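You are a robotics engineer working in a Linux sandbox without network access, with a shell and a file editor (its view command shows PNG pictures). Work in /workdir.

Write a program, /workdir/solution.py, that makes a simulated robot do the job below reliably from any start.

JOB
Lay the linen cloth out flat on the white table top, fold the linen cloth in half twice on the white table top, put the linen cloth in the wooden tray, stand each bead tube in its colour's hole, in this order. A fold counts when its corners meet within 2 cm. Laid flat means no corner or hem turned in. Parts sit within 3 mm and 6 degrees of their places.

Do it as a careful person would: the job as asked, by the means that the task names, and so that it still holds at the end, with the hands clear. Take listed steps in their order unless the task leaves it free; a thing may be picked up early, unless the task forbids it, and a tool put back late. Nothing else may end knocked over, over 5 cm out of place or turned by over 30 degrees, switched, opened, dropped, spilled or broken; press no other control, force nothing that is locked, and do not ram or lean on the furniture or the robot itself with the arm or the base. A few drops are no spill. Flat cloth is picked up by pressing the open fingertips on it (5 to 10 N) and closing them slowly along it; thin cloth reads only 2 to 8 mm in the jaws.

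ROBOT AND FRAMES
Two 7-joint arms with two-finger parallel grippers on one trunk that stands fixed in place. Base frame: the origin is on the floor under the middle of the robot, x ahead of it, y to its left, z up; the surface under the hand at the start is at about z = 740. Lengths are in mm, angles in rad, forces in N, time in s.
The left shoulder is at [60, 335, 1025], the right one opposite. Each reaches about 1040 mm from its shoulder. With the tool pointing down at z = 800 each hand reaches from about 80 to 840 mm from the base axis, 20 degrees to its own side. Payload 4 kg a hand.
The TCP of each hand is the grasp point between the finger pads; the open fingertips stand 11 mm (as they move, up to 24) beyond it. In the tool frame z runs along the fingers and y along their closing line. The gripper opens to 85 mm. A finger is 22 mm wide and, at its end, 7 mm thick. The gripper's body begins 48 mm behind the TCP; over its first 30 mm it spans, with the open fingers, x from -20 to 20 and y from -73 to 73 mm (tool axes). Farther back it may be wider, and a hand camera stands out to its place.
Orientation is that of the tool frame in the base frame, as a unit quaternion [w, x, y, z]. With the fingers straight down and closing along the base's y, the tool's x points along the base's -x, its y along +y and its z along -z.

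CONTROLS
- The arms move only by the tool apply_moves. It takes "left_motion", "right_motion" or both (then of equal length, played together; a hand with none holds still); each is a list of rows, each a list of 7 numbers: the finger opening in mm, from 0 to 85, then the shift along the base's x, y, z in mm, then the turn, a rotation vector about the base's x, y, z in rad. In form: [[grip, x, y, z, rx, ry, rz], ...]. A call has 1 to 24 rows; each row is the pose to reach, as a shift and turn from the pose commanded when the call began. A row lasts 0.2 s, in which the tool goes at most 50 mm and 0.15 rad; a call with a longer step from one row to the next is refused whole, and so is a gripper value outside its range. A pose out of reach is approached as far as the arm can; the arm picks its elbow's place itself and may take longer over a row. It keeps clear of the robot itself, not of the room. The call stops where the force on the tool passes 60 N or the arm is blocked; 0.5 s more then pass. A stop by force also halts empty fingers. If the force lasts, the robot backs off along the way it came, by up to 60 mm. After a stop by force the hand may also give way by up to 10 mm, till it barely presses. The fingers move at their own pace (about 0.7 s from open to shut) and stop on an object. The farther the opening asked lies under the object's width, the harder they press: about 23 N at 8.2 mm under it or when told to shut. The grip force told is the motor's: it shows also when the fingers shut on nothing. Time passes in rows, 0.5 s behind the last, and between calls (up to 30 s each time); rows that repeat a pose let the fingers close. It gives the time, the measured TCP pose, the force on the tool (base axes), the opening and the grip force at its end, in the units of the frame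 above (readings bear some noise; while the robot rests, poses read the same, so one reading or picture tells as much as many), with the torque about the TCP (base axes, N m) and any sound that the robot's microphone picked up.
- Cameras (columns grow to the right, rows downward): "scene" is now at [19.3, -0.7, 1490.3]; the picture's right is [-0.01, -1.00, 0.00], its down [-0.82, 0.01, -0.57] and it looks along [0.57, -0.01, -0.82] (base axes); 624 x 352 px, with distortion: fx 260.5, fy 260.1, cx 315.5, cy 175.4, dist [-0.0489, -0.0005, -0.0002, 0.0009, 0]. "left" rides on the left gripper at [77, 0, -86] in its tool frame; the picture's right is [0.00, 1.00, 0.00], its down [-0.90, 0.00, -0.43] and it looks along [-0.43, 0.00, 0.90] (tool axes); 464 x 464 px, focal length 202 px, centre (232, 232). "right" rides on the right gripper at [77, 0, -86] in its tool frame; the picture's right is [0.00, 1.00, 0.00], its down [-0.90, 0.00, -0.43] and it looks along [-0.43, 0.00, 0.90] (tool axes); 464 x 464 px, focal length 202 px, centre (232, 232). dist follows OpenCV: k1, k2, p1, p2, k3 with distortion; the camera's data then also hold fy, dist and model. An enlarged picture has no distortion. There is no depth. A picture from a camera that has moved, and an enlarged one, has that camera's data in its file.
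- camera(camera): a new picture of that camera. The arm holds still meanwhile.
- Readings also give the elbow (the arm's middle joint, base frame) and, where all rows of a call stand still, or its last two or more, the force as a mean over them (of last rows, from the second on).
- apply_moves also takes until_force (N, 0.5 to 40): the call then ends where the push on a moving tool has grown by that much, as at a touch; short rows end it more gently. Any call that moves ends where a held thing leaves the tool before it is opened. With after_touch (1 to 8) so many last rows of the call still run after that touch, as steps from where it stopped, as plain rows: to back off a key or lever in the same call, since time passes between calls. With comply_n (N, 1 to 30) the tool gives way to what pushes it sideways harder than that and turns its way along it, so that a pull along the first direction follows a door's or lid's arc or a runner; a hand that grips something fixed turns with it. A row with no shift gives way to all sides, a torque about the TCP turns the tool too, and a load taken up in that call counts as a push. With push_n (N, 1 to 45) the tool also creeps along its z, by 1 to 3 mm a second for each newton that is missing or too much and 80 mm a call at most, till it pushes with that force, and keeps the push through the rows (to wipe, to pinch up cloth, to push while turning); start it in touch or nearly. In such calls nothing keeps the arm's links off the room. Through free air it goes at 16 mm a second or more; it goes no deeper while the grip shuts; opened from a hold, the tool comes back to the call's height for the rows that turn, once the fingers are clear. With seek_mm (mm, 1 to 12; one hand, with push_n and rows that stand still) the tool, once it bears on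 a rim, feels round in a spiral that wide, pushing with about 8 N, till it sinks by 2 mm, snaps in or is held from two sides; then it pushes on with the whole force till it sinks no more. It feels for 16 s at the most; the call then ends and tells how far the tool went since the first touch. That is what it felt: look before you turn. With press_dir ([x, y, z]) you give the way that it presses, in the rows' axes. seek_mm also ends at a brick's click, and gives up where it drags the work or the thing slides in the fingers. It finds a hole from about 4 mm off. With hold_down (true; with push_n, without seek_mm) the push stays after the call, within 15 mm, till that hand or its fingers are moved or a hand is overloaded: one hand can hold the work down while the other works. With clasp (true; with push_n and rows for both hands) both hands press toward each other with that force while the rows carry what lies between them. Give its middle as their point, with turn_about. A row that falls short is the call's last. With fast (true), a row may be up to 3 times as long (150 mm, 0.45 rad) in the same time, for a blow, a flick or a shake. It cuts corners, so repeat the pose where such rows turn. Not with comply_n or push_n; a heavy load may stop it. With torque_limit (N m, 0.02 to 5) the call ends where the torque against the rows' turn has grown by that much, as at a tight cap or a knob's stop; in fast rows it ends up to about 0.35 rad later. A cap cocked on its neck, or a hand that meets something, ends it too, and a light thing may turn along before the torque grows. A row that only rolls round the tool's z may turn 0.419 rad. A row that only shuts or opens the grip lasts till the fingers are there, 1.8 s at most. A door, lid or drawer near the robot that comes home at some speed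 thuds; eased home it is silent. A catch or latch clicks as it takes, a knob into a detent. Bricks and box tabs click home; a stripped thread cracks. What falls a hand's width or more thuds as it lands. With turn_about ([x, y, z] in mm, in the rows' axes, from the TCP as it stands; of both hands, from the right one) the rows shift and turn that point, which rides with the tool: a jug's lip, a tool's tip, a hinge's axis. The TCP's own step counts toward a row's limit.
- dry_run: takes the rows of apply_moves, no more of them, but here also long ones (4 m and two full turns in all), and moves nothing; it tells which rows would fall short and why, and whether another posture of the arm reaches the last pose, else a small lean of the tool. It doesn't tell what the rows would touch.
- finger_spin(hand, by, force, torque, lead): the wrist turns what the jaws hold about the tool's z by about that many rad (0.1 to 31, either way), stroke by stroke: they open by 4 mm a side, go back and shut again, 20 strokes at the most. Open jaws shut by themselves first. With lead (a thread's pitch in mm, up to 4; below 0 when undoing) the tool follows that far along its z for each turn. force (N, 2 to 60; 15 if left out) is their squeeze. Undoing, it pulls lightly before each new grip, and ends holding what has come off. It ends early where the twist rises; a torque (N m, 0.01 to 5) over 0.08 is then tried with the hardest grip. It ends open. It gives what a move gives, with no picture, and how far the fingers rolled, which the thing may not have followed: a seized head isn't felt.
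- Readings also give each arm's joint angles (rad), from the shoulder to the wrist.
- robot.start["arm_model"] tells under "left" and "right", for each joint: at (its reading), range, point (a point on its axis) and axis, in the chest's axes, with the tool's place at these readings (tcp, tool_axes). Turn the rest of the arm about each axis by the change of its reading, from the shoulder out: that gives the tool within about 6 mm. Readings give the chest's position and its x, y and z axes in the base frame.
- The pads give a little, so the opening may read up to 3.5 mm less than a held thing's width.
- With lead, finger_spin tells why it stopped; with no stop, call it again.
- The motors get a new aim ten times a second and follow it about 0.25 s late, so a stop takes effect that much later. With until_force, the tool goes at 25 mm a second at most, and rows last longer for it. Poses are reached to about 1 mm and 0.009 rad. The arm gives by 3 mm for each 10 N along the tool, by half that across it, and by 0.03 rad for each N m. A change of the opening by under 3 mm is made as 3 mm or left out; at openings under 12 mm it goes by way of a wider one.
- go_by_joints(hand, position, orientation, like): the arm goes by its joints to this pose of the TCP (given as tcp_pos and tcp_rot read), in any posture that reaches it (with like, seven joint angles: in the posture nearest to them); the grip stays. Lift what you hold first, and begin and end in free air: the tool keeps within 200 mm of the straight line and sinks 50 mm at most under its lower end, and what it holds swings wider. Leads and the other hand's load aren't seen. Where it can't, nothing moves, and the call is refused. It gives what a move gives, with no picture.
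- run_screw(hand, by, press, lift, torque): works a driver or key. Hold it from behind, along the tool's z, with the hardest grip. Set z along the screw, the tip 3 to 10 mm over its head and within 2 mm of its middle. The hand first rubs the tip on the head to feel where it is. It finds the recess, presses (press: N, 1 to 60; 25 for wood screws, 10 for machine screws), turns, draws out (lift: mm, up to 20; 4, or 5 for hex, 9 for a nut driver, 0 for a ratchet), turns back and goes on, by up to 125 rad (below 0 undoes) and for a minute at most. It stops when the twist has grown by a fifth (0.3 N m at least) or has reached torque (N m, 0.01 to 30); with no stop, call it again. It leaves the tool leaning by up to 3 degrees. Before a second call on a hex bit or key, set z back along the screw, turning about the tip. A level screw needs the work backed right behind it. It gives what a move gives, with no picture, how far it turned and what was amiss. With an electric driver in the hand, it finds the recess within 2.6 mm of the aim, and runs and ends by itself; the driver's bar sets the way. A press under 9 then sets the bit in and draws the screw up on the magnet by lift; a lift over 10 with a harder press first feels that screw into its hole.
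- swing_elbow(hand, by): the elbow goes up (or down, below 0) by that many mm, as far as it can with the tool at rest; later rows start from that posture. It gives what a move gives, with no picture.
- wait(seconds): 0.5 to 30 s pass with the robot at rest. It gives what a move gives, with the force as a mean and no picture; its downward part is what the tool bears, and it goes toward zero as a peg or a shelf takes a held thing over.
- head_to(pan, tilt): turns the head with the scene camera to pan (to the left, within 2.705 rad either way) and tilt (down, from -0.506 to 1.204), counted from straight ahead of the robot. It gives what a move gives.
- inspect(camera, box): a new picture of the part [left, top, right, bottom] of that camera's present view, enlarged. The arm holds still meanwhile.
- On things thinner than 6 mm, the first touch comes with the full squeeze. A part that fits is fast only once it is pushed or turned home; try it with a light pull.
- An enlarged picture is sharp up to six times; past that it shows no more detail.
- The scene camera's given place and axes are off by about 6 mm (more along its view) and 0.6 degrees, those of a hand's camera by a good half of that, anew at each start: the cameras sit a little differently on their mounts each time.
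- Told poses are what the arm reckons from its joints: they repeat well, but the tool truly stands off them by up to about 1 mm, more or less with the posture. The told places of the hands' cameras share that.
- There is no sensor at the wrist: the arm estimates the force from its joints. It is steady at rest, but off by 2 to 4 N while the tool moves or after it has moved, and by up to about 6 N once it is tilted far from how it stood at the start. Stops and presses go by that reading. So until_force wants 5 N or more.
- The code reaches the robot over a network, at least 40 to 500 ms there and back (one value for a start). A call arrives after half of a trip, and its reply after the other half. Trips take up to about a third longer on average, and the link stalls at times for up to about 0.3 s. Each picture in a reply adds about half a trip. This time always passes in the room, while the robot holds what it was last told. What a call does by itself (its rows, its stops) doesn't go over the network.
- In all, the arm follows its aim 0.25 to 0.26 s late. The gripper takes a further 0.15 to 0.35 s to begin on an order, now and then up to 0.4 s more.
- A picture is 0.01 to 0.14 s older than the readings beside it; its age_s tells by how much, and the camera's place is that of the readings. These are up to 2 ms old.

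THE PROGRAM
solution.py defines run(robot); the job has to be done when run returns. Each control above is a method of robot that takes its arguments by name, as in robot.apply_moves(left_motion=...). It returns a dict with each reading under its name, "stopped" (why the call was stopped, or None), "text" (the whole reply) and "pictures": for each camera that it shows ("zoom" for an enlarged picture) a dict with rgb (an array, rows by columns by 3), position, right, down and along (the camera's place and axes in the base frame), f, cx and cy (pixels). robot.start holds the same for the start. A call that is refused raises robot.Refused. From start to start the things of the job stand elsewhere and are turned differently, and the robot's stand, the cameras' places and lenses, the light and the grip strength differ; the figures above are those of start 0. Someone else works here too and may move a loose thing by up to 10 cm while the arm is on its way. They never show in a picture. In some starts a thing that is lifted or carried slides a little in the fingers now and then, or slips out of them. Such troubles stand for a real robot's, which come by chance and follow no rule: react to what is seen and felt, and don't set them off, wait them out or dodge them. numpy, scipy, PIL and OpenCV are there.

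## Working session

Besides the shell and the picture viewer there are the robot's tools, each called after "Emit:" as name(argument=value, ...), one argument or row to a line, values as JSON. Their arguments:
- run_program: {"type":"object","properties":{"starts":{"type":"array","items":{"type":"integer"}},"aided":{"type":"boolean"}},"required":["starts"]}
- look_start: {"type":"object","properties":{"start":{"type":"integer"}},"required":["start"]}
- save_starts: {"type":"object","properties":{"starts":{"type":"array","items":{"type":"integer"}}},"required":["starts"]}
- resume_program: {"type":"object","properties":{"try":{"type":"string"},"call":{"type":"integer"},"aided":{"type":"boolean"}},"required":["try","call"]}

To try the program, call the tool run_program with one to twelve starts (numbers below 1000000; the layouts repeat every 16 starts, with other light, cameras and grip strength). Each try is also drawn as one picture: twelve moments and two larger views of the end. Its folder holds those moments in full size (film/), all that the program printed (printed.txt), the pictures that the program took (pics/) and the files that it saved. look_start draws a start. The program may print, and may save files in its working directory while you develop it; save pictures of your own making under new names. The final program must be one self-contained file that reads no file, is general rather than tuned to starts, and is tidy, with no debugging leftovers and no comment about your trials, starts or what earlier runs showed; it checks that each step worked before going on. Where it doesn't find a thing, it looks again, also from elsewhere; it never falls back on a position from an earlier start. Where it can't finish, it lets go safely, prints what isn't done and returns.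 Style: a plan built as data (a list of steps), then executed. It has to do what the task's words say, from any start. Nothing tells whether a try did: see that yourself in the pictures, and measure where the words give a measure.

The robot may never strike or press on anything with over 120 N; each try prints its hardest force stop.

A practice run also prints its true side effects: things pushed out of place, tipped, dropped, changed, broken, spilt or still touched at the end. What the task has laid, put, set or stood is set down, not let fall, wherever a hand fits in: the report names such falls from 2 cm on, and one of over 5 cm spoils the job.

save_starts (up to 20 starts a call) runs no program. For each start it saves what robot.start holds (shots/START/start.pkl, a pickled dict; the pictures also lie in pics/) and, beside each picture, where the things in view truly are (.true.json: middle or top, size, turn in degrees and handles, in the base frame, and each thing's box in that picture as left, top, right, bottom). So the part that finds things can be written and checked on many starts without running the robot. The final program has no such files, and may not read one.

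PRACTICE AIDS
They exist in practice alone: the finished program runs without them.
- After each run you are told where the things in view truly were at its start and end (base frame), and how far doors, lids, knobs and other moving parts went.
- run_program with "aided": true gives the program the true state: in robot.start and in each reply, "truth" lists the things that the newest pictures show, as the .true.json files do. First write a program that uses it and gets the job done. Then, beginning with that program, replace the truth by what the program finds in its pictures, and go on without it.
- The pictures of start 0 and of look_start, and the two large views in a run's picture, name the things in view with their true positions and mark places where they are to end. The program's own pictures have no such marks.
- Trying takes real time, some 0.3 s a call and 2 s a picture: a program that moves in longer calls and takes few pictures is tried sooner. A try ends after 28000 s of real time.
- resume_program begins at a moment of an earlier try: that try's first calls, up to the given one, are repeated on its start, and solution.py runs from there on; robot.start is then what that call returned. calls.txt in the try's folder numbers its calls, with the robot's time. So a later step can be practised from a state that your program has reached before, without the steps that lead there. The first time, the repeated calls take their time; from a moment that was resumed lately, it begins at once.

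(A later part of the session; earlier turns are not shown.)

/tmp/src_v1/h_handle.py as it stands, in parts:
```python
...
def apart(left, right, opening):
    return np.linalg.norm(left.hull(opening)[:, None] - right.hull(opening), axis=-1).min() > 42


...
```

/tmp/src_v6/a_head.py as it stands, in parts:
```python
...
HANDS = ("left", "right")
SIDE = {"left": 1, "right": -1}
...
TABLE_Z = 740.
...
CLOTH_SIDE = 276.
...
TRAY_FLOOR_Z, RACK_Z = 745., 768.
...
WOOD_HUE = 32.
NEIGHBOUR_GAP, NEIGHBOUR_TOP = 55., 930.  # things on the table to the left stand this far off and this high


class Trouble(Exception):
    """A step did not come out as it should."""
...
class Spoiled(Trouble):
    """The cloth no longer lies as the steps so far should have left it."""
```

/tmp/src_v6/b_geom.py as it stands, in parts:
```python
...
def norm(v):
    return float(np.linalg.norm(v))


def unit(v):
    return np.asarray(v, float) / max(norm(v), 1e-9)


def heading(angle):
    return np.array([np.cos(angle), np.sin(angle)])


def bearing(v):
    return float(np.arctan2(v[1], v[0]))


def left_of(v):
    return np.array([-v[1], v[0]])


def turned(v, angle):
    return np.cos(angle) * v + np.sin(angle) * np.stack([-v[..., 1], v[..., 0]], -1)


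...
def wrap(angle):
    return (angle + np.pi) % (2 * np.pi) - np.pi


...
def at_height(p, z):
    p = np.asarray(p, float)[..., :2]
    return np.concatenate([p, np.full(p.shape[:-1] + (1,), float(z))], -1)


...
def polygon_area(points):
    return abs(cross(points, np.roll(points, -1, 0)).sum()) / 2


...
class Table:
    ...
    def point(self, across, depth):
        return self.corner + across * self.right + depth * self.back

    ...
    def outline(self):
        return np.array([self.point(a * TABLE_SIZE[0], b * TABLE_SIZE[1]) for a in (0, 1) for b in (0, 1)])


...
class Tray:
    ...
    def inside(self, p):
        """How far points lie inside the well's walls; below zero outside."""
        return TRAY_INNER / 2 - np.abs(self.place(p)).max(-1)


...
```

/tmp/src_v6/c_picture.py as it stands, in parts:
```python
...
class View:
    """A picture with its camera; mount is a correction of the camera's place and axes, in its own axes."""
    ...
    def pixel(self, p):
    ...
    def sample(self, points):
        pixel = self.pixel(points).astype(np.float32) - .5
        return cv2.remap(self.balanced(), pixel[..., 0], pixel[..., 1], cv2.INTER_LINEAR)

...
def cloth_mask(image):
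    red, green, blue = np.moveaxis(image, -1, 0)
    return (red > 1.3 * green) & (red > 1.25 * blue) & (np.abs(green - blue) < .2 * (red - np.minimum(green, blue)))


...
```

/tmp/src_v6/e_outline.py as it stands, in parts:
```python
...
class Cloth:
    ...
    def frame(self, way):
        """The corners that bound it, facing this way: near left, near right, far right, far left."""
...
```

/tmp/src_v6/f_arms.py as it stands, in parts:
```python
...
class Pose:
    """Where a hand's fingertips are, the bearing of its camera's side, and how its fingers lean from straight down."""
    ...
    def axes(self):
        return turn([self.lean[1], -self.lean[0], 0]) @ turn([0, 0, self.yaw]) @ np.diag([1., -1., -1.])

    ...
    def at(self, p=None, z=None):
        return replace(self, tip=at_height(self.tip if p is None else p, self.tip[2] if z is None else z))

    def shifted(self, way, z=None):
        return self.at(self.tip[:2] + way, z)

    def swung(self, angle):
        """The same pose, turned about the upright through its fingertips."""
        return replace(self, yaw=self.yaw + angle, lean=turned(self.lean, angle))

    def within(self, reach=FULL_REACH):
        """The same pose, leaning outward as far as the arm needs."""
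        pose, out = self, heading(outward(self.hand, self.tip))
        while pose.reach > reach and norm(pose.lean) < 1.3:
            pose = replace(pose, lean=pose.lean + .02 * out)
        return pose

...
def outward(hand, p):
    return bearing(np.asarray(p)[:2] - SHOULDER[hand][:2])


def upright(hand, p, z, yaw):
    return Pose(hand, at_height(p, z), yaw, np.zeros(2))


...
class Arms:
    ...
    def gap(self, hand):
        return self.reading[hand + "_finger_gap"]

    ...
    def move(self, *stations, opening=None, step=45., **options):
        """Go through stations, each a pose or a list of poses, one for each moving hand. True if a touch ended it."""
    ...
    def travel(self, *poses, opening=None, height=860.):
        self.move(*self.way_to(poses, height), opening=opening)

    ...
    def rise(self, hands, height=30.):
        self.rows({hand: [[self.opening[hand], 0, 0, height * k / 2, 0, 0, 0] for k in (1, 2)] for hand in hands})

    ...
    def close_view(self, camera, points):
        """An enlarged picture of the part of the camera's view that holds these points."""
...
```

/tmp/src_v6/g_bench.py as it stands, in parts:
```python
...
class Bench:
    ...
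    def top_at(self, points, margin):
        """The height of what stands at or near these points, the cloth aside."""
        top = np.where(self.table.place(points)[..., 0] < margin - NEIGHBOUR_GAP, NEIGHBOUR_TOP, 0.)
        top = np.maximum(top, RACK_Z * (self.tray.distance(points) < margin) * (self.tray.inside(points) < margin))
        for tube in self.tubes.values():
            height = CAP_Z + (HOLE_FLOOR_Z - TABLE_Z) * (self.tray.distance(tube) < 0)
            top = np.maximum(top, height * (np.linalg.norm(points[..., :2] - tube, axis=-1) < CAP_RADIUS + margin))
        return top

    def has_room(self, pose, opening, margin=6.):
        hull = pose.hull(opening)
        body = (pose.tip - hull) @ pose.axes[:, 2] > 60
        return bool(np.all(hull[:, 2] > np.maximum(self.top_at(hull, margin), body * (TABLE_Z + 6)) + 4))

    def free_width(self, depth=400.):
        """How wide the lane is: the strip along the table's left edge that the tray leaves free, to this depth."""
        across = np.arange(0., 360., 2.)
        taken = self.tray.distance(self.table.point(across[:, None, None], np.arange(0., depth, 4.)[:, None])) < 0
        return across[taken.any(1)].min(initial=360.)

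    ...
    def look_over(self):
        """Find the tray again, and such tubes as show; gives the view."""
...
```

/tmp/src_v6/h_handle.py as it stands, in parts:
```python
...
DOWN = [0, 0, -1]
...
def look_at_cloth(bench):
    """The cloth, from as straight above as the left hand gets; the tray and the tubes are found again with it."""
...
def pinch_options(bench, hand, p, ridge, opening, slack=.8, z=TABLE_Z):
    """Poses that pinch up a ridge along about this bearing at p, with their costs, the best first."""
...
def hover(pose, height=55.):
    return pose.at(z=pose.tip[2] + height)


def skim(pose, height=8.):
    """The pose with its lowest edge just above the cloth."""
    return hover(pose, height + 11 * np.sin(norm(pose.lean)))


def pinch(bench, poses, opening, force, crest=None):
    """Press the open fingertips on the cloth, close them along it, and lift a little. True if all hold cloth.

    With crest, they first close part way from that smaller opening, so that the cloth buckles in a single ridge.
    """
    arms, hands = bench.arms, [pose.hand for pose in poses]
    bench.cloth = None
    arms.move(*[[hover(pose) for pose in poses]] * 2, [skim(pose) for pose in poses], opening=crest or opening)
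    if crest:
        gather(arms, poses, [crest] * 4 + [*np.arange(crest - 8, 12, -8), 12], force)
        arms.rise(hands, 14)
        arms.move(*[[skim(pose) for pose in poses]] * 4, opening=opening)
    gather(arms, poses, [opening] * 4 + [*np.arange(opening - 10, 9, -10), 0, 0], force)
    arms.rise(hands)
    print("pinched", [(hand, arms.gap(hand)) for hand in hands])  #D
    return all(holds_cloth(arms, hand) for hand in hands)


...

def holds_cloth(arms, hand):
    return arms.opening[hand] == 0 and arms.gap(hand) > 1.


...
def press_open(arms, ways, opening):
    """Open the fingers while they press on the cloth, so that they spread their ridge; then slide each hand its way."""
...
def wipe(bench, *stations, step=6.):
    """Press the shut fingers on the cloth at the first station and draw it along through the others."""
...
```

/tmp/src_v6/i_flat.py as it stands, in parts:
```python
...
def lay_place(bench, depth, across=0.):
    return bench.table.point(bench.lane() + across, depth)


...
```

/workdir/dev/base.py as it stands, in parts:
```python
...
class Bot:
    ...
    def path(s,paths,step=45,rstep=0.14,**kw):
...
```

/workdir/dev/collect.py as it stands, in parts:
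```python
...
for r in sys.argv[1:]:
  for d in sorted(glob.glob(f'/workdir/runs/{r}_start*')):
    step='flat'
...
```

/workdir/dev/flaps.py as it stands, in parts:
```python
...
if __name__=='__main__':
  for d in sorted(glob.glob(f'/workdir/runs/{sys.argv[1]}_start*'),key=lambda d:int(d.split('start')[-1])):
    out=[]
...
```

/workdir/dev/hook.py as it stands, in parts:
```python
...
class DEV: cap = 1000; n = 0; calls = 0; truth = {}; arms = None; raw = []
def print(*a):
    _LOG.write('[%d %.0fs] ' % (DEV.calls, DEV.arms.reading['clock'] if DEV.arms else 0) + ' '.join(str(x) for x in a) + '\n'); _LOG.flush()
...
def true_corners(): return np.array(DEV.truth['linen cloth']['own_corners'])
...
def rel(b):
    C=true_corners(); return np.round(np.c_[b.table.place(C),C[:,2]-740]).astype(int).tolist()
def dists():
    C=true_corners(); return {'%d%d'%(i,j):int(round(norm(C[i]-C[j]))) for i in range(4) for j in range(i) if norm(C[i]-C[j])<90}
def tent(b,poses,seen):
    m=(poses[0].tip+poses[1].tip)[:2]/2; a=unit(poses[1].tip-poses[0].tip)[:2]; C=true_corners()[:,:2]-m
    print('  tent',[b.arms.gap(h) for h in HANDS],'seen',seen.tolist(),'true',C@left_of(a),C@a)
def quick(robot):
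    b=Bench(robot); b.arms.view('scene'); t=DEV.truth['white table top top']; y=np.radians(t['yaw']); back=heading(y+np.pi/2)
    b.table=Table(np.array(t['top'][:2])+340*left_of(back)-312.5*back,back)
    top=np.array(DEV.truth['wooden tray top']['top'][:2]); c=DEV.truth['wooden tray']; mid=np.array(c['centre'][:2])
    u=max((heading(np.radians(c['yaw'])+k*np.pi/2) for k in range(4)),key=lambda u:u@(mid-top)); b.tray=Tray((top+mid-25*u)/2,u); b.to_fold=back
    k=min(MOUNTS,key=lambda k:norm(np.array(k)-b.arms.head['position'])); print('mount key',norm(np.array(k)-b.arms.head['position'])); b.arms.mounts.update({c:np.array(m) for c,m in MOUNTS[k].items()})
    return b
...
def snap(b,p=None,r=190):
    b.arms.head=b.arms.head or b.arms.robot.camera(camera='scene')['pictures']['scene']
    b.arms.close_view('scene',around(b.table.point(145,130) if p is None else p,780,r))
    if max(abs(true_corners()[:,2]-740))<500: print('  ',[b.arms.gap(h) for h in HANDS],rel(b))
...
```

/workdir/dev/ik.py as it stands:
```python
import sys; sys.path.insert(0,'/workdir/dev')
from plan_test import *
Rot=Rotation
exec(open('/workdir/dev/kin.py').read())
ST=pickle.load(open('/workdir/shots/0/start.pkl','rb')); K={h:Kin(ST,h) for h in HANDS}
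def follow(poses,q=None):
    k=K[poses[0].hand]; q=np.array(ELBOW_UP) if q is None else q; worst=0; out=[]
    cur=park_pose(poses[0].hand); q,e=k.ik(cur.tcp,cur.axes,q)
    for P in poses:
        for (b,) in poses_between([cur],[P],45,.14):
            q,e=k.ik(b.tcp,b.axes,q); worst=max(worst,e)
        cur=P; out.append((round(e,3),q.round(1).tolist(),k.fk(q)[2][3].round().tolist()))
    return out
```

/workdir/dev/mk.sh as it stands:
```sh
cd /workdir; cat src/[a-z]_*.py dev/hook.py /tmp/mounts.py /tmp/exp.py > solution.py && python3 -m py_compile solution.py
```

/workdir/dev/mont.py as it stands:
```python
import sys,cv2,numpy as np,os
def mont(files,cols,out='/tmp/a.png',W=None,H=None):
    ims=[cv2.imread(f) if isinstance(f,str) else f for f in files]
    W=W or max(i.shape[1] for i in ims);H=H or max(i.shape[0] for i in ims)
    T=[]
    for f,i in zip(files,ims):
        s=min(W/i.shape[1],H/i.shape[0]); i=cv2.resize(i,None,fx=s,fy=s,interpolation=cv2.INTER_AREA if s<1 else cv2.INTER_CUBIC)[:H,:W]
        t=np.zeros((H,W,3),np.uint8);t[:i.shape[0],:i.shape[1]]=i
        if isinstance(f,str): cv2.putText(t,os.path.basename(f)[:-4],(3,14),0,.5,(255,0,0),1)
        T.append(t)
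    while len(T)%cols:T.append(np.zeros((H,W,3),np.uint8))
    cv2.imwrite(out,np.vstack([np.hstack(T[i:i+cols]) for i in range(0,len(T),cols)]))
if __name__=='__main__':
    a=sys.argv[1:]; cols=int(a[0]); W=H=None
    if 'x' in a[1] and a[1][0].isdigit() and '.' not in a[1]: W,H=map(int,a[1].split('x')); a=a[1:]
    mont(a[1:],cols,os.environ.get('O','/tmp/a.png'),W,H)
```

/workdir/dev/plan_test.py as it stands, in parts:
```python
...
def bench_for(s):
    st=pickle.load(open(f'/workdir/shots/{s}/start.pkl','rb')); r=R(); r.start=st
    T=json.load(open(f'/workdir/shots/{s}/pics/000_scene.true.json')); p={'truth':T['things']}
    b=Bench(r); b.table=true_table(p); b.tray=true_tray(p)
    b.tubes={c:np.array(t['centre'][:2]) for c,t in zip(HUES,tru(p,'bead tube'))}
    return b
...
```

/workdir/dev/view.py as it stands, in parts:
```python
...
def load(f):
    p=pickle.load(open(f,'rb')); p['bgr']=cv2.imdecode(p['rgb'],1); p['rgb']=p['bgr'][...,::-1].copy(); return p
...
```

```bash
cd /workdir; python3 - <<'E'
s=open('src/j_folds.py').read()
head='''# ---------------------------------------------------------------- the first fold
# Both hands pinch up a ridge along the cloth's middle, check that it lies out equally far on either side,
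# hang it in front of the table, and draw it onto the top over the edge.

HALF_SIDE = CLOTH_SIDE / 2
RIDGE_OPENING, RIDGE_HEIGHT = 40., 52.
SKIRT = 103.            # how far the cloth lies out beside the ridge if the fingers took up all that they spanned
RIDGE_ALOFT = 143.
RIDGE_LAY = ((-50, 73), (10, 55), (80, 35), (161, 16))         # depth and height of the hands


def facing(corners):
    """The way from the near side of a frame into it."""
    return left_of(unit(corners[1] + corners[2] - corners[0] - corners[3]))


def folded_frame(bench, width):
    """The frame of the folded cloth, if it is this wide, half its side deep, and trim."""
    cloth = bench.cloth or look_at_cloth(bench)
    corners = cloth.frame(bench.to_fold)
    sides = np.linalg.norm(np.roll(corners, -1, 0) - corners, axis=1)
    over = sides - (width, HALF_SIDE) * 2
    tips = [corner.point for corner in cloth.corners if corner.angle < 110]
    split = max((norm(a - b) for a, b in permutations(tips, 2) if norm(a - b) < 80), default=0)
    print("  frame", sides, "fill %.2f split %d" % (cloth.area / polygon_area(corners), split), dists())  #D
    if over.max() > 17 or over.min() < -.1 * width - 8 or split > 24 or not .88 < cloth.area / polygon_area(corners) < 1.07:
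        raise Spoiled("the fold is not trim")
    bench.to_fold = facing(corners)
    return corners


def skirts(bench, pose, inward):
    """How far the cloth's corners lie out to the left and to the right of the hand that holds up the ridge's end."""
    ticks, rows = np.arange(40., 150.), np.arange(-20., 10., 2.)
    places = pose.tip[:2] + rows[:, None, None] * inward + np.array([1, -1])[:, None, None, None] * ticks[:, None] * left_of(inward)
    view = bench.arms.close_view(pose.hand, at_height(places.reshape(-1, 2), TABLE_Z))
    masks = [cloth_mask(view.sample(at_height(side, TABLE_Z + 2))) for side in places]
    return np.array([np.sort((mask * ticks).max(1))[-3] for mask in masks])


def raise_ridge(bench, poses):
    """Pinch up the ridge and hold it taut; gives the poses, and how unevenly the cloth lies out from it."""
    arms = bench.arms
    across = unit((poses[1].tip - poses[0].tip)[:2])
    arms.travel(*map(hover, poses), opening=RIDGE_OPENING)
    if not pinch(bench, poses, RIDGE_OPENING, 12):
        return poses, np.inf
    poses = [pose.shifted(-2 * SIDE[pose.hand] * across, TABLE_Z + RIDGE_HEIGHT) for pose in poses]
    arms.move(poses, step=15)
    seen = np.array([skirts(bench, pose, SIDE[pose.hand] * across) for pose in poses])
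    tent(bench, poses, seen)  #D
    thick = max(map(arms.gap, HANDS)) - 5.5
    return poses, max(np.abs(seen[:, 0] - seen[:, 1]).max(), 1.3 * (seen.max() - SKIRT), 8 + 5 * thick if thick > 0 else 0)


def lay_ridge(bench, poses):
    """Lay the ridge's cloth down doubled, along the table's front edge."""
    arms, table = bench.arms, bench.table
    middle = (poses[0].tip + poses[1].tip)[:2] / 2
    swing = wrap(bearing(table.right) - bearing(poses[1].tip - poses[0].tip))

    def hands_at(depth, height, share=1.):
        place = middle + share * (lay_place(bench, depth) - middle)
        return [pose.swung(share * swing).at(place + turned(pose.tip[:2] - middle, share * swing), TABLE_Z + height).within() for pose in poses]

    low = [hands_at(*station) for station in RIDGE_LAY]
    arms.move(*(hands_at(RIDGE_LAY[0][0], RIDGE_ALOFT, share) for share in [*np.linspace(0, 1, 7), 1, 1]), step=35)
    arms.move(*low, step=22)
    arms.move(*[low[-1]] * 3, opening=30)
    arms.move(hands_at(RIDGE_LAY[-1][0] + 30, 12), hands_at(RIDGE_LAY[-1][0] + 40, 72), step=15)
    bench.to_fold = table.back


def first_ridge(bench, cloth):
    """The poses that pinch the flat cloth's middle line at its left and right sides, or None."""
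    corners = cloth.frame(bench.table.back)
    ends = (corners[0] + corners[3]) / 2, (corners[1] + corners[2]) / 2
    poses = []
    for hand, end, other in zip(HANDS, ends, ends[::-1]):
        inward = unit(other - end)
        side = cloth.outline[np.linalg.norm(cloth.outline - end, axis=1).argmin()]
        options = pinch_options(bench, hand, end + (18 + (side - end) @ inward) * inward, bearing(inward), RIDGE_OPENING, 0.)
        if not options:
            return None
        pose = options[0][1]
        poses.append(pose.shifted(np.clip(50 * pose.lean @ inward, -4, 6) * inward))
    return apart(poses, RIDGE_OPENING)


def fold_in_half(bench):
    arms = bench.arms
    poses = bench.cloth and first_ridge(bench, bench.cloth)
    if not poses:
        raise Spoiled("the cloth has to be laid flat again")
    poses, uneven = raise_ridge(bench, poses)
    if uneven > min(9 + 2 * bench.setbacks["uneven ridge"], 15):
        bench.setbacks["uneven ridge"] += 1
        arms.move([pose.at(z=TABLE_Z + 14) for pose in poses], step=12)
        press_open(arms, dict.fromkeys(HANDS, np.zeros(2)), RIDGE_OPENING + 10)
        raise Spoiled("the ridge did not run along the cloth's middle")
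    lay_ridge(bench, poses)
    folded_frame(bench, CLOTH_SIDE)


# ---------------------------------------------------------------- taking folded cloth by its faces
# A pinch from above would shift its layers against each other. So one end is slid out over the table's edge,
# and each hand scoops up a corner of it from the side.

OVERHANG = 32.
SCOOP_OUT, SCOOP_IN = 17., 24.      # the fingertips: outside the table's edge, and in from the cloth's side
SCOOP_LEAN, SCOOP_TILT, SCOOP_OPENING = .7, .18, 70.
HELD_INSET = OVERHANG - SCOOP_OUT   # from the cloth's end to the line between the hands


def end_hands(middle, way, z, span):
    """Both hands, leaning apart, on the corners of an end from which the cloth lies this way."""
    return [Pose(hand, at_height(middle + SIDE[hand] * left_of(way) * span / 2, z), bearing(way),
                 SCOOP_TILT * way - SIDE[hand] * SCOOP_LEAN * left_of(way)).within() for hand in HANDS]


def yawning(pose, opening):
    """The pose that keeps the lower fingertip in its place while the jaws are this far open."""
    upward = pose.axes[:, 1] * np.sign(pose.axes[2, 1])
    return replace(pose, tip=pose.tip + opening / 2 * upward + opening ** 2 / 650 * pose.axes[:, 2])


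def work_jaws(arms, poses, openings):
    """Open or close the jaws step by step by their upper fingers alone."""
    arms.rows({pose.hand: [[opening, *(yawning(pose, opening).tcp - arms.pose(pose.hand).tcp), 0, 0, 0] for opening in openings]
               for pose in poses})


def edge_place(bench):
    """From the table's left edge to where the cloth's end is taken."""
    return float(np.clip(bench.free_width(260) - 165, 115, 160))


def slide_out(bench, corners):
    """Slide and turn the cloth under two fingertips till the near side of this frame overhangs the table's edge."""
    table, middle, way = bench.table, corners.mean(0), facing(corners)
    half = norm(corners[2] + corners[3] - corners[0] - corners[1]) / 4
    angle, shift = wrap(bearing(table.back) - bearing(way)), table.point(edge_place(bench), half - OVERHANG) - middle
    spokes = ((62 - half) * way, (half - 24) * way) if half > 100 else (47 * left_of(way), -47 * left_of(way))
    shares, paths = np.linspace(0, 1, 3 + int(6 * abs(angle))), []
    print("  slide %.2f" % angle, table.place(middle), table.place(middle + shift))  #D
    for hand, spoke in zip(HANDS, spokes):
        places = [middle + share ** .6 * shift + turned(spoke * (1 + .02 * share), share * angle) for share in shares]
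        options = ([upright(hand, p, TABLE_Z, outward(hand, places[0]) + twist + share * angle).within(700) for p, share in zip(places, shares)]
                   for twist in sorted(np.arange(-2.2, 1.3, .2), key=lambda twist: abs(twist + angle / 2)))
        paths.append(next((path for path in options if all(bench.has_room(pose, 0) for pose in path)), None))
    if None in paths:
        raise Trouble("there is no room to slide the cloth")
    wipe(bench, *map(list, zip(*paths)), step=10.)
    bench.to_fold = turned(bench.to_fold, angle)


def take_end(bench, width, side):
    """Take the end of the folded cloth that is this side of its frame; gives the span between the hands."""
    arms, table = bench.arms, bench.table
    for _ in range(4):
        corners = np.roll(folded_frame(bench, width), -side, 0)
        places = table.place(corners)
        print("  end", places[:2].round().tolist(), rel(bench))  #D
        if np.abs(places[:2, 1] + OVERHANG - 2).max() < 8 and abs(places[:2, 0].mean() - edge_place(bench)) < 25:
            break
        slide_out(bench, corners)
    else:
        raise Trouble("the cloth's end does not overhang the table's edge")
    span = places[1, 0] - places[0, 0] - 2 * SCOOP_IN
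    poses = end_hands(table.point(places[:2, 0].mean(), -SCOOP_OUT), table.back, TABLE_Z - 3, span)
    beside = [pose.shifted(-32 * SIDE[pose.hand] * table.right, TABLE_Z - 42) for pose in poses]
    arms.travel(*(yawning(hover(pose, 100), SCOOP_OPENING) for pose in beside), opening=SCOOP_OPENING)
    bench.cloth = None
    for pose, start in zip(poses, beside):
        arms.move(*(yawning(station, SCOOP_OPENING) for station in (start, pose.at(z=start.tip[2]), pose)), step=16)
        snap(bench, table.point(edge_place(bench), 0), 130)  #D
        work_jaws(arms, [pose], [56, 42, 28, 14, 0, 0, 0])
    snap(bench, table.point(edge_place(bench), 0), 130)  #D
    if not all(holds_cloth(arms, hand) for hand in HANDS):
        raise Trouble("the fingers did not get the cloth's end")
    return span


def let_end_go(arms, poses):
    """Open the jaws a little, and draw the lower fingers out from under the cloth."""
    work_jaws(arms, poses, [12, 22, 22, 22])
    out = [unit((pose.tip - other.tip)[:2]) for pose, other in zip(poses, poses[::-1])]
    arms.move(*([yawning(pose, 22).shifted(aside * way, pose.tip[2] + up) for pose, way in zip(poses, out)]
                for aside, up in ((14, 7), (32, 22), (45, 80))), step=12)


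# ---------------------------------------------------------------- the second fold
# The doubled cloth is hung from one end and drawn onto the table up to its middle; then the held end comes back.

STRIP_HANG = ((-17, 30), (-20, 150), (-55, 280), (-55, 280), (-55, 170))       # depth and height of the hands
STRIP_LAY = ((10, 115), (90, 110), (180, 120))
STRIP_RETURN = ((105, 122), (50, 72), (15, 28), (0, 9))        # depth beyond the place of the held end, and height


def fold_in_half_again(bench):
    arms, table = bench.arms, bench.table
    span = take_end(bench, CLOTH_SIDE, 3)
    across = table.place(np.mean([arms.pose(hand).tip for hand in HANDS], 0))[0]

    def hands_at(depth, height):
        return end_hands(table.point(across, depth), table.back, TABLE_Z + height, span)

    arms.move(*(hands_at(*station) for station in STRIP_HANG), step=30)
    snap(bench)  #D
    arms.move(*(hands_at(*station) for station in STRIP_LAY), step=22)
    snap(bench)  #D
    depth = np.sort(table.place(true_corners())[:, 1])[:2].mean() + HELD_INSET
    arms.move(*(hands_at(depth + beyond, height) for beyond, height in STRIP_RETURN), step=16)
    snap(bench)  #D
    let_end_go(arms, hands_at(depth, STRIP_RETURN[-1][1]))
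    bench.to_fold = table.back
    folded_frame(bench, HALF_SIDE)


# ---------------------------------------------------------------- putting the cloth in the tray

CARRY_HEIGHT = TABLE_Z + 190
TRAY_LAY = ((55, 150), (48, 112), (5, 72), (-35, 32), (-54, 11))       # along the well, and above its floor


def tray_stations(tray, way, span):
    return [end_hands(tray.middle + along * way, way, TRAY_FLOOR_Z + height, span) for along, height in TRAY_LAY]


def way_into_tray(bench, span):
    """The way along the well in which the hands lay the cloth most easily."""
    def strain(way):
        poses = sum(tray_stations(bench.tray, way, span), [])
        return abs(bearing(way)) + sum(max(pose.lean @ way - SCOOP_TILT, 0) / 3 + 2 * (not bench.has_room(pose, 22, 0.)) for pose in poses)
    return min((way for way in heading(bearing(bench.tray.to_rack) + np.arange(4) * np.pi / 2).T if way[0] > .3), key=strain)


def put_in_tray(bench):
    arms, table = bench.arms, bench.table
    span = take_end(bench, HALF_SIDE, 0)
    start = np.mean([arms.pose(hand).tip[:2] for hand in HANDS], 0)
    arms.move(*(end_hands(start, table.back, z, span) for z in (TABLE_Z + 30, CARRY_HEIGHT)), step=25)
    way = way_into_tray(bench, span)
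    goal, swing = bench.tray.middle + TRAY_LAY[0][0] * way, wrap(bearing(way) - bearing(table.back))
    arms.move(*(end_hands(start + share * (goal - start), turned(table.back, share * swing), CARRY_HEIGHT, span) for share in np.linspace(0, 1, 5)), step=30)
    print("  aloft", dists())  #D
    snap(bench, bench.tray.middle)  #D
    stations = tray_stations(bench.tray, way, span)
    arms.move(*stations, step=16)
    snap(bench, bench.tray.middle)  #D
    let_end_go(arms, stations[-1])
    cloth = look_at_cloth(bench)
    print("  in tray", bench.tray.inside(cloth.outline).min(), cloth.area / HALF_SIDE ** 2, (cloth.middle - bench.tray.middle) @ way, dists(), DEV.truth['linen cloth']['top_z'])  #D
    if bench.tray.inside(cloth.outline).min() < -25:
        raise Spoiled("the cloth does not lie in the tray")


'''
open('src/j_folds.py','w').write(head)
s=open('src/g_bench.py').read()
s=s.replace('''        top = np.where(self.table.place(points)[..., 0] < margin - NEIGHBOUR_GAP, NEIGHBOUR_TOP, 0.)
''','''        across, depth = np.moveaxis(self.table.place(points), -1, 0)
        top = (across < margin - NEIGHBOUR_GAP) * np.interp(depth + margin, *NEIGHBOUR_TOP)
''')
open('src/g_bench.py','w').write(s)
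s=open('src/a_head.py').read()
s=s.replace('''NEIGHBOUR_GAP, NEIGHBOUR_TOP = 55., 930.  # things on the table to the left stand this far off and this high
''','''NEIGHBOUR_GAP = 55.                       # things on the table to the left stand this far off
NEIGHBOUR_TOP = (90, 110, 290), (TABLE_Z, 805, 930)     # and, at these depths, this high
''')
open('src/a_head.py','w').write(s)
s=open('src/h_handle.py').read()
a=s.index('def pinch(bench'); b=s.index('def holds_cloth')
s=s[:a]+'''def pinch(bench, poses, opening, force):
    """Press the open fingertips on the cloth, close them along it, and lift a little. True if all hold cloth.

    Two hands come together meanwhile, by as much cloth as their inner fingers take up.
    """
    arms, motions = bench.arms, {}
    bench.cloth = None
    arms.move(*[[hover(pose) for pose in poses]] * 2, [skim(pose) for pose in poses], opening=opening)
    for pose, other in zip(poses, poses[::-1]):
        inward = unit((other.tip - pose.tip)[:2])
        way = .55 * abs(pose.axes[:2, 1] @ inward) * inward
        motions[pose.hand] = [[grip, *((opening - grip) * way), 0, 0, 0, 0] for grip in [opening] * 4 + [*np.arange(opening - 10, 9, -10), 0, 0]]
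    arms.rows(motions, push_n=force, press_dir=DOWN)
    arms.rise(motions)
    print("pinched", [(hand, arms.gap(hand)) for hand in motions])  #D
    return all(holds_cloth(arms, hand) for hand in motions)


'''+s[b:]
open('src/h_handle.py','w').write(s)
E
cat > /tmp/t12.py <<'E'
import sys; sys.path.insert(0,'/workdir/dev')
from ik import *
def f(stations):
    r=[follow([st[i] for st in stations]) for i in (0,1)]
    return ['%s e%.2f q4max %.1f q6 %.1f..%.1f q7 %.1f..%.1f'%(HANDS[i][0],max(x[0] for x in r[i]),max(x[1][3] for x in r[i]),min(x[1][5] for x in r[i]),max(x[1][5] for x in r[i]),min(x[1][6] for x in r[i]),max(x[1][6] for x in r[i])) for i in (0,1)]
for s in range(16):
    b=bench_for(s); T=b.table; a=edge_place(b)
    H=lambda d,h: end_hands(T.point(a,d),T.back,740+h,90)
    P=H(-17,-3); B=[yawning(p.shifted(-32*SIDE[p.hand]*T.right,698),70) for p in P]
    way=way_into_tray(b,90); ts=tray_stations(b.tray,way,90)
    print(s,a,[round(p.reach) for p in B+P],*f([[hover(p,100) for p in B],B,P]+[H(*x) for x in STRIP_HANG+STRIP_LAY]+[H(35,9)]),[int(b.has_room(p,22,2.)) for p in H(35,9)],'| way %.1f'%bearing(way),[int(b.has_room(p,22,0.)) for p in ts[-1]],[round(float(p.lean@way),1) for p in ts[1]],[x[:7] for x in f(ts)])
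E
python3 /tmp/t12.py
```

```text
0 160.0 [711, 608, 710, 607] l e0.00 q4max 0.5 q6 1.4..2.0 q7 0.8..1.0 r e0.00 q4max 1.3 q6 0.2..0.9 q7 -2.9..-2.2 [1, 1] | way -0.5 [1, 1] [0.2, 0.2] ['l e0.00', 'r e0.00']
1 153.0 [270, 370, 267, 368] l e0.00 q4max 2.4 q6 0.0..1.4 q7 0.7..1.3 r e0.00 q4max 2.1 q6 -0.6..0.3 q7 -0.7..-0.4 [1, 1] | way 0.3 [1, 0] [0.2, 0.2] ['l e0.00', 'r e0.00']
2 143.0 [704, 686, 704, 684] l e0.00 q4max 0.6 q6 1.4..1.9 q7 0.9..1.1 r e0.00 q4max 0.9 q6 0.5..0.9 q7 -2.5..-2.1 [1, 1] | way -0.7 [1, 1] [0.2, 0.2] ['l e0.00', 'r e0.00']
3 160.0 [294, 365, 291, 363] l e0.00 q4max 2.4 q6 -0.1..1.2 q7 0.5..1.0 r e0.00 q4max 2.2 q6 -0.5..0.4 q7 -0.4..-0.1 [1, 1] | way 0.5 [1, 1] [0.2, 0.5] ['l e0.00', 'r e0.00']
4 141.0 [276, 379, 273, 377] l e0.00 q4max 2.4 q6 0.1..1.4 q7 0.7..1.3 r e0.00 q4max 2.1 q6 -0.5..0.3 q7 -0.8..-0.4 [1, 1] | way -0.3 [1, 0] [0.2, 0.2] ['l e0.00', 'r e0.00']
5 160.0 [711, 608, 710, 607] l e0.00 q4max 0.5 q6 1.4..2.0 q7 0.8..1.0 r e0.00 q4max 1.3 q6 0.2..0.9 q7 -2.9..-2.2 [1, 1] | way -0.7 [1, 1] [0.7, 0.2] ['l e0.00', 'r e0.00']
6 160.0 [310, 397, 307, 396] l e0.00 q4max 2.3 q6 0.1..1.2 q7 0.5..1.1 r e0.00 q4max 2.0 q6 -0.4..0.4 q7 -0.7..-0.4 [1, 1] | way 0.1 [1, 1] [0.2, 0.2] ['l e0.00', 'r e0.00']
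7 133.0 [281, 386, 277, 383] l e0.00 q4max 2.4 q6 0.1..1.4 q7 0.7..1.3 r e0.00 q4max 2.1 q6 -0.5..0.3 q7 -0.8..-0.5 [1, 1] | way -0.6 [1, 1] [0.2, 0.2] ['l e0.00', 'r e0.00']
8 125.0 [354, 461, 351, 460] l e0.00 q4max 2.2 q6 0.4..1.3 q7 0.6..1.1 r e0.00 q4max 1.8 q6 -0.3..0.4 q7 -1.0..-0.7 [1, 1] | way 1.2 [1, 1] [0.2, 0.4] ['l e0.14', 'r e0.00']
9 160.0 [356, 434, 353, 432] l e0.00 q4max 2.2 q6 0.2..1.1 q7 0.4..0.9 r e0.00 q4max 1.9 q6 -0.3..0.5 q7 -0.6..-0.4 [1, 1] | way 0.0 [1, 1] [0.2, 0.2] ['l e0.00', 'r e0.00']
10 135.0 [279, 384, 276, 382] l e0.00 q4max 2.4 q6 0.1..1.4 q7 0.7..1.3 r e0.00 q4max 2.1 q6 -0.5..0.3 q7 -0.8..-0.5 [1, 1] | way -0.3 [1, 1] [0.3, 0.2] ['l e0.00', 'r e0.00']
11 160.0 [248, 328, 244, 326] l e0.00 q4max 2.5 q6 -0.3..1.4 q7 0.7..1.3 r e0.00 q4max 2.3 q6 -0.7..0.4 q7 -0.4..-0.0 [1, 1] | way 0.2 [1, 1] [0.2, 0.3] ['l e0.00', 'r e0.00']
12 160.0 [237, 296, 233, 293] l e0.04 q4max 2.5 q6 -0.5..1.3 q7 0.7..1.1 r e0.00 q4max 2.4 q6 -0.7..0.5 q7 -0.1..0.3 [1, 1] | way 0.1 [1, 1] [0.2, 0.2] ['l e0.00', 'r e0.00']
13 160.0 [706, 670, 706, 668] l e0.00 q4max 0.5 q6 1.4..2.0 q7 0.9..1.1 r e0.00 q4max 1.0 q6 0.5..1.0 q7 -2.6..-2.2 [1, 1] | way 0.7 [1, 1] [0.2, 0.2] ['l e0.26', 'r e0.00']
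14 153.0 [238, 300, 234, 297] l e0.03 q4max 2.5 q6 -0.5..1.3 q7 0.7..1.1 r e0.00 q4max 2.4 q6 -0.7..0.5 q7 -0.1..0.3 [1, 1] | way 0.1 [1, 0] [0.2, 0.2] ['l e0.00', 'r e0.00']
15 127.0 [353, 460, 350, 458] l e0.00 q4max 2.2 q6 0.4..1.3 q7 0.6..1.1 r e0.00 q4max 1.8 q6 -0.3..0.4 q7 -1.0..-0.7 [1, 1] | way -0.2 [1, 0] [0.2, 0.2] ['l e0.00', 'r e0.00']
```

```bash
cd /workdir; python3 - <<'E'
s=open('src/j_folds.py').read()
s=s.replace('''    """From the table's left edge to where the cloth's end is taken."""
    return float(np.clip(bench.free_width(260) - 165, 115, 160))
''','''    """From the table's left edge to where the cloth's end is taken: clear of the tray, and not too near the left shoulder."""
    places = np.arange(np.clip(bench.free_width(260) - 165, 115, 160), 85, -5)
    return next((across for across in places if end_hands(bench.table.point(across, -SCOOP_OUT), bench.table.back, TABLE_Z, 90)[0].reach > 262), 90.)
''')
open('src/j_folds.py','w').write(s)
E
cat > /tmp/exp.py <<'E'
def exp(robot):
    b=quick(robot); b.look_over(); fold_in_half_again(b); put_in_tray(b)
E
sh dev/mk.sh
```

```text
(no output)
```

Emit:
resume_program(
  try="045_start19",
  call=99,
  aided=true,
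)

```text
start 19: the program ran to its end; ended at 400 s after 60 calls; force stops 0; side effects: none; picture: runs/063_start19/film.png
truly, at the start (base frame, mm): linen cloth middle [661.0, 131.0, 759.0], its own corners [[594.0, 188.0, 759.0], [635.0, 125.0, 741.0], [608.0, 78.0, 741.0], [745.0, 173.0, 741.0]], 23% lying open; white table top top [723.0, -27.0, 740.0], turned -90.0 degrees; wooden tray top [730.0, -102.0, 745.0], turned 121.0 degrees; wooden tray middle [708.0, -115.0, 754.0], turned 121.0 degrees; bead tube middle [702.0, -291.0, 768.0], turned 14.0 degrees; bead tube middle [521.0, -319.0, 768.0], turned 145.0 degrees; bead tube middle [752.0, -297.0, 768.0], turned 27.0 degrees; bead tube middle [510.0, -213.0, 768.0], turned 26.0 degrees; cone holder middle [563.0, 418.0, 774.0], turned -90.0 degrees
truly, at the end (base frame, mm): linen cloth middle [721.0, -102.0, 751.0], its own corners [[690.0, -190.0, 750.0], [693.0, -181.0, 746.0], [670.0, -170.0, 745.0], [693.0, -184.0, 746.0]], 27% lying open; white table top top [723.0, -27.0, 740.0], turned -90.0 degrees; wooden tray top [730.0, -102.0, 745.0], turned 121.0 degrees; wooden tray middle [709.0, -115.0, 754.0], turned 121.0 degrees; bead tube middle [702.0, -291.0, 768.0], turned 14.0 degrees; bead tube middle [521.0, -319.0, 768.0], turned 145.0 degrees; bead tube middle [752.0, -298.0, 768.0], turned 27.0 degrees; bead tube middle [510.0, -213.0, 768.0], turned 26.0 degrees
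```

```bash
cd /workdir; cut -c1-200 runs/063_start19/log.txt; cat > dev/snaps.py <<'E'
import sys,glob; sys.path.insert(0,'/workdir/dev'); from flaps import *
from mont import mont
d=glob.glob(f'/workdir/runs/{sys.argv[1]}_start*')[0] if '_' not in sys.argv[1] else '/workdir/runs/'+sys.argv[1]
ims=[]; pat=sys.argv[2].split(',')
for f in sorted(glob.glob(d+'/d*.pkl')):
    if any(x in f for x in pat):
        p=load(f); im=p['rgb'][...,::-1].copy(); v=View(p,p['camera'],p['mount']); k=im.shape[1]/400
        try:
            for x in v.pixel(corners(p)): cv2.circle(im,tuple(int(a) for a in x),int(3*k),(0,200,0),-1)
        except Exception: pass
        cv2.putText(im,f.split('/')[-1][:4],(2,int(20*k)),0,.6*k,(255,0,0),2); ims.append(im)
n=int(sys.argv[3]) if len(sys.argv)>3 else 5; z=int(sys.argv[4]) if len(sys.argv)>4 else 300
mont(ims,n,'/tmp/a.png',z,z)
E
python3 dev/snaps.py 063 snap,look_at 6 280
```

```text
[1 251s] mount key 0.0
[6 260s] STATE area 0.5 open 0.5  [[5, 44, 2], [276, 46, 12], [286, 48, 3], [10, 44, 1]]
[6 260s]   frame [282.2 137.2 280.  136.2] fill 0.99 split 0 {'21': 14, '30': 5}
[6 260s]   end [[6.0, 179.0], [4.0, 43.0]] [[5, 44, 2], [276, 46, 12], [286, 48, 3], [10, 44, 1]]
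[6 260s]   slide 1.58 [145.5 112.2] [160.  108.6]
[14 286s] STATE area 0.48 open 0.5  [[228, -28, -7], [227, 240, 12], [226, 250, 4], [228, -24, -6]]
[14 286s]   frame [282.6 137.1 273.7 137.2] fill 0.97 split 0 {'21': 13, '30': 5}
[14 286s]   end [[94.0, -24.0], [231.0, -31.0]] [[228, -28, -7], [227, 240, 12], [226, 250, 4], [228, -24, -6]]
[17 296s]    [70.0, 70.8] [[228, -30, -6], [227, 242, 12], [226, 250, 4], [228, -24, -6]]
[20 302s]    [2.0, 70.8] [[215, -40, 9], [229, 234, 12], [227, 242, 4], [214, -34, 7]]
[22 304s]    [2.0, 2.8] [[214, -40, 11], [230, 232, 12], [229, 240, 4], [209, -34, 4]]
[24 309s]    [2.0, 2.0] [[216, -78, 177], [216, -32, -53], [202, -48, -67], [211, -70, 171]]
[26 312s]    [2.0, 2.0] [[215, 156, 129], [213, 56, 1], [200, 44, 1], [210, 164, 123]]
[28 316s]    [2.0, 2.0] [[215, 42, 20], [213, 54, 1], [199, 38, 1], [210, 50, 14]]
[34 332s] STATE area 0.26 open 0.27  [[220, 44, 2], [213, 52, 1], [199, 38, 1], [215, 50, 1]]
[34 332s]   frame [150.3 146.4 144.5 140.1] fill 0.95 split 0 {'10': 11, '20': 22, '21': 20, '30': 8, '31': 3, '32': 20}
[34 332s]   frame [150.3 146.4 144.5 140.1] fill 0.95 split 0 {'10': 11, '20': 22, '21': 20, '30': 8, '31': 3, '32': 20}
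[34 332s]   end [[73.0, 48.0], [223.0, 36.0]] [[220, 44, 2], [213, 52, 1], [199, 38, 1], [215, 50, 1]]
[34 332s]   slide 0.06 [152.8 113.4] [160.   39.6]
[41 354s] STATE area 0.26 open 0.26  [[231, -28, -5], [223, -18, -6], [210, -28, -14], [225, -22, -3]]
[41 354s]   frame [149.6 138.8 143.7 139.9] fill 0.96 split 0 {'10': 13, '20': 23, '21': 19, '30': 9, '31': 5, '32': 20}
[41 354s]   end [[84.0, -31.0], [234.0, -27.0]] [[231, -28, -5], [223, -18, -6], [210, -28, -14], [225, -22, -3]]
[44 364s]    [70.0, 70.8] [[231, -28, -4], [223, -18, -5], [210, -30, -13], [225, -22, -3]]
[47 370s]    [4.1, 70.8] [[218, -38, 5], [209, -28, -4], [196, -34, -21], [213, -34, 2]]
[49 372s]    [4.1, 2.4] [[209, -40, -1], [206, -28, -4], [194, -32, -28], [205, -30, -5]]
[51 380s]   aloft {'10': 13, '20': 33, '21': 34, '30': 12, '31': 3, '32': 31}
[52 380s]    [2.8, 2.0] [[441, 374, 181], [434, 386, 182], [423, 370, 155], [433, 384, 180]]
[54 384s]    [2.8, 2.4] [[498, 282, 16], [491, 292, 13], [483, 264, 6], [490, 288, 13]]
[60 400s] STATE area 0.27 open 0.27  [[503, 280, 10], [494, 282, 6], [483, 260, 5], [497, 282, 6]]
[60 400s]   in tray -1.8633214995169425 1.0932501265870236 -8.908832620407965 {'10': 10, '20': 29, '21': 26, '30': 8, '31': 3, '32': 27} 764.0
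```

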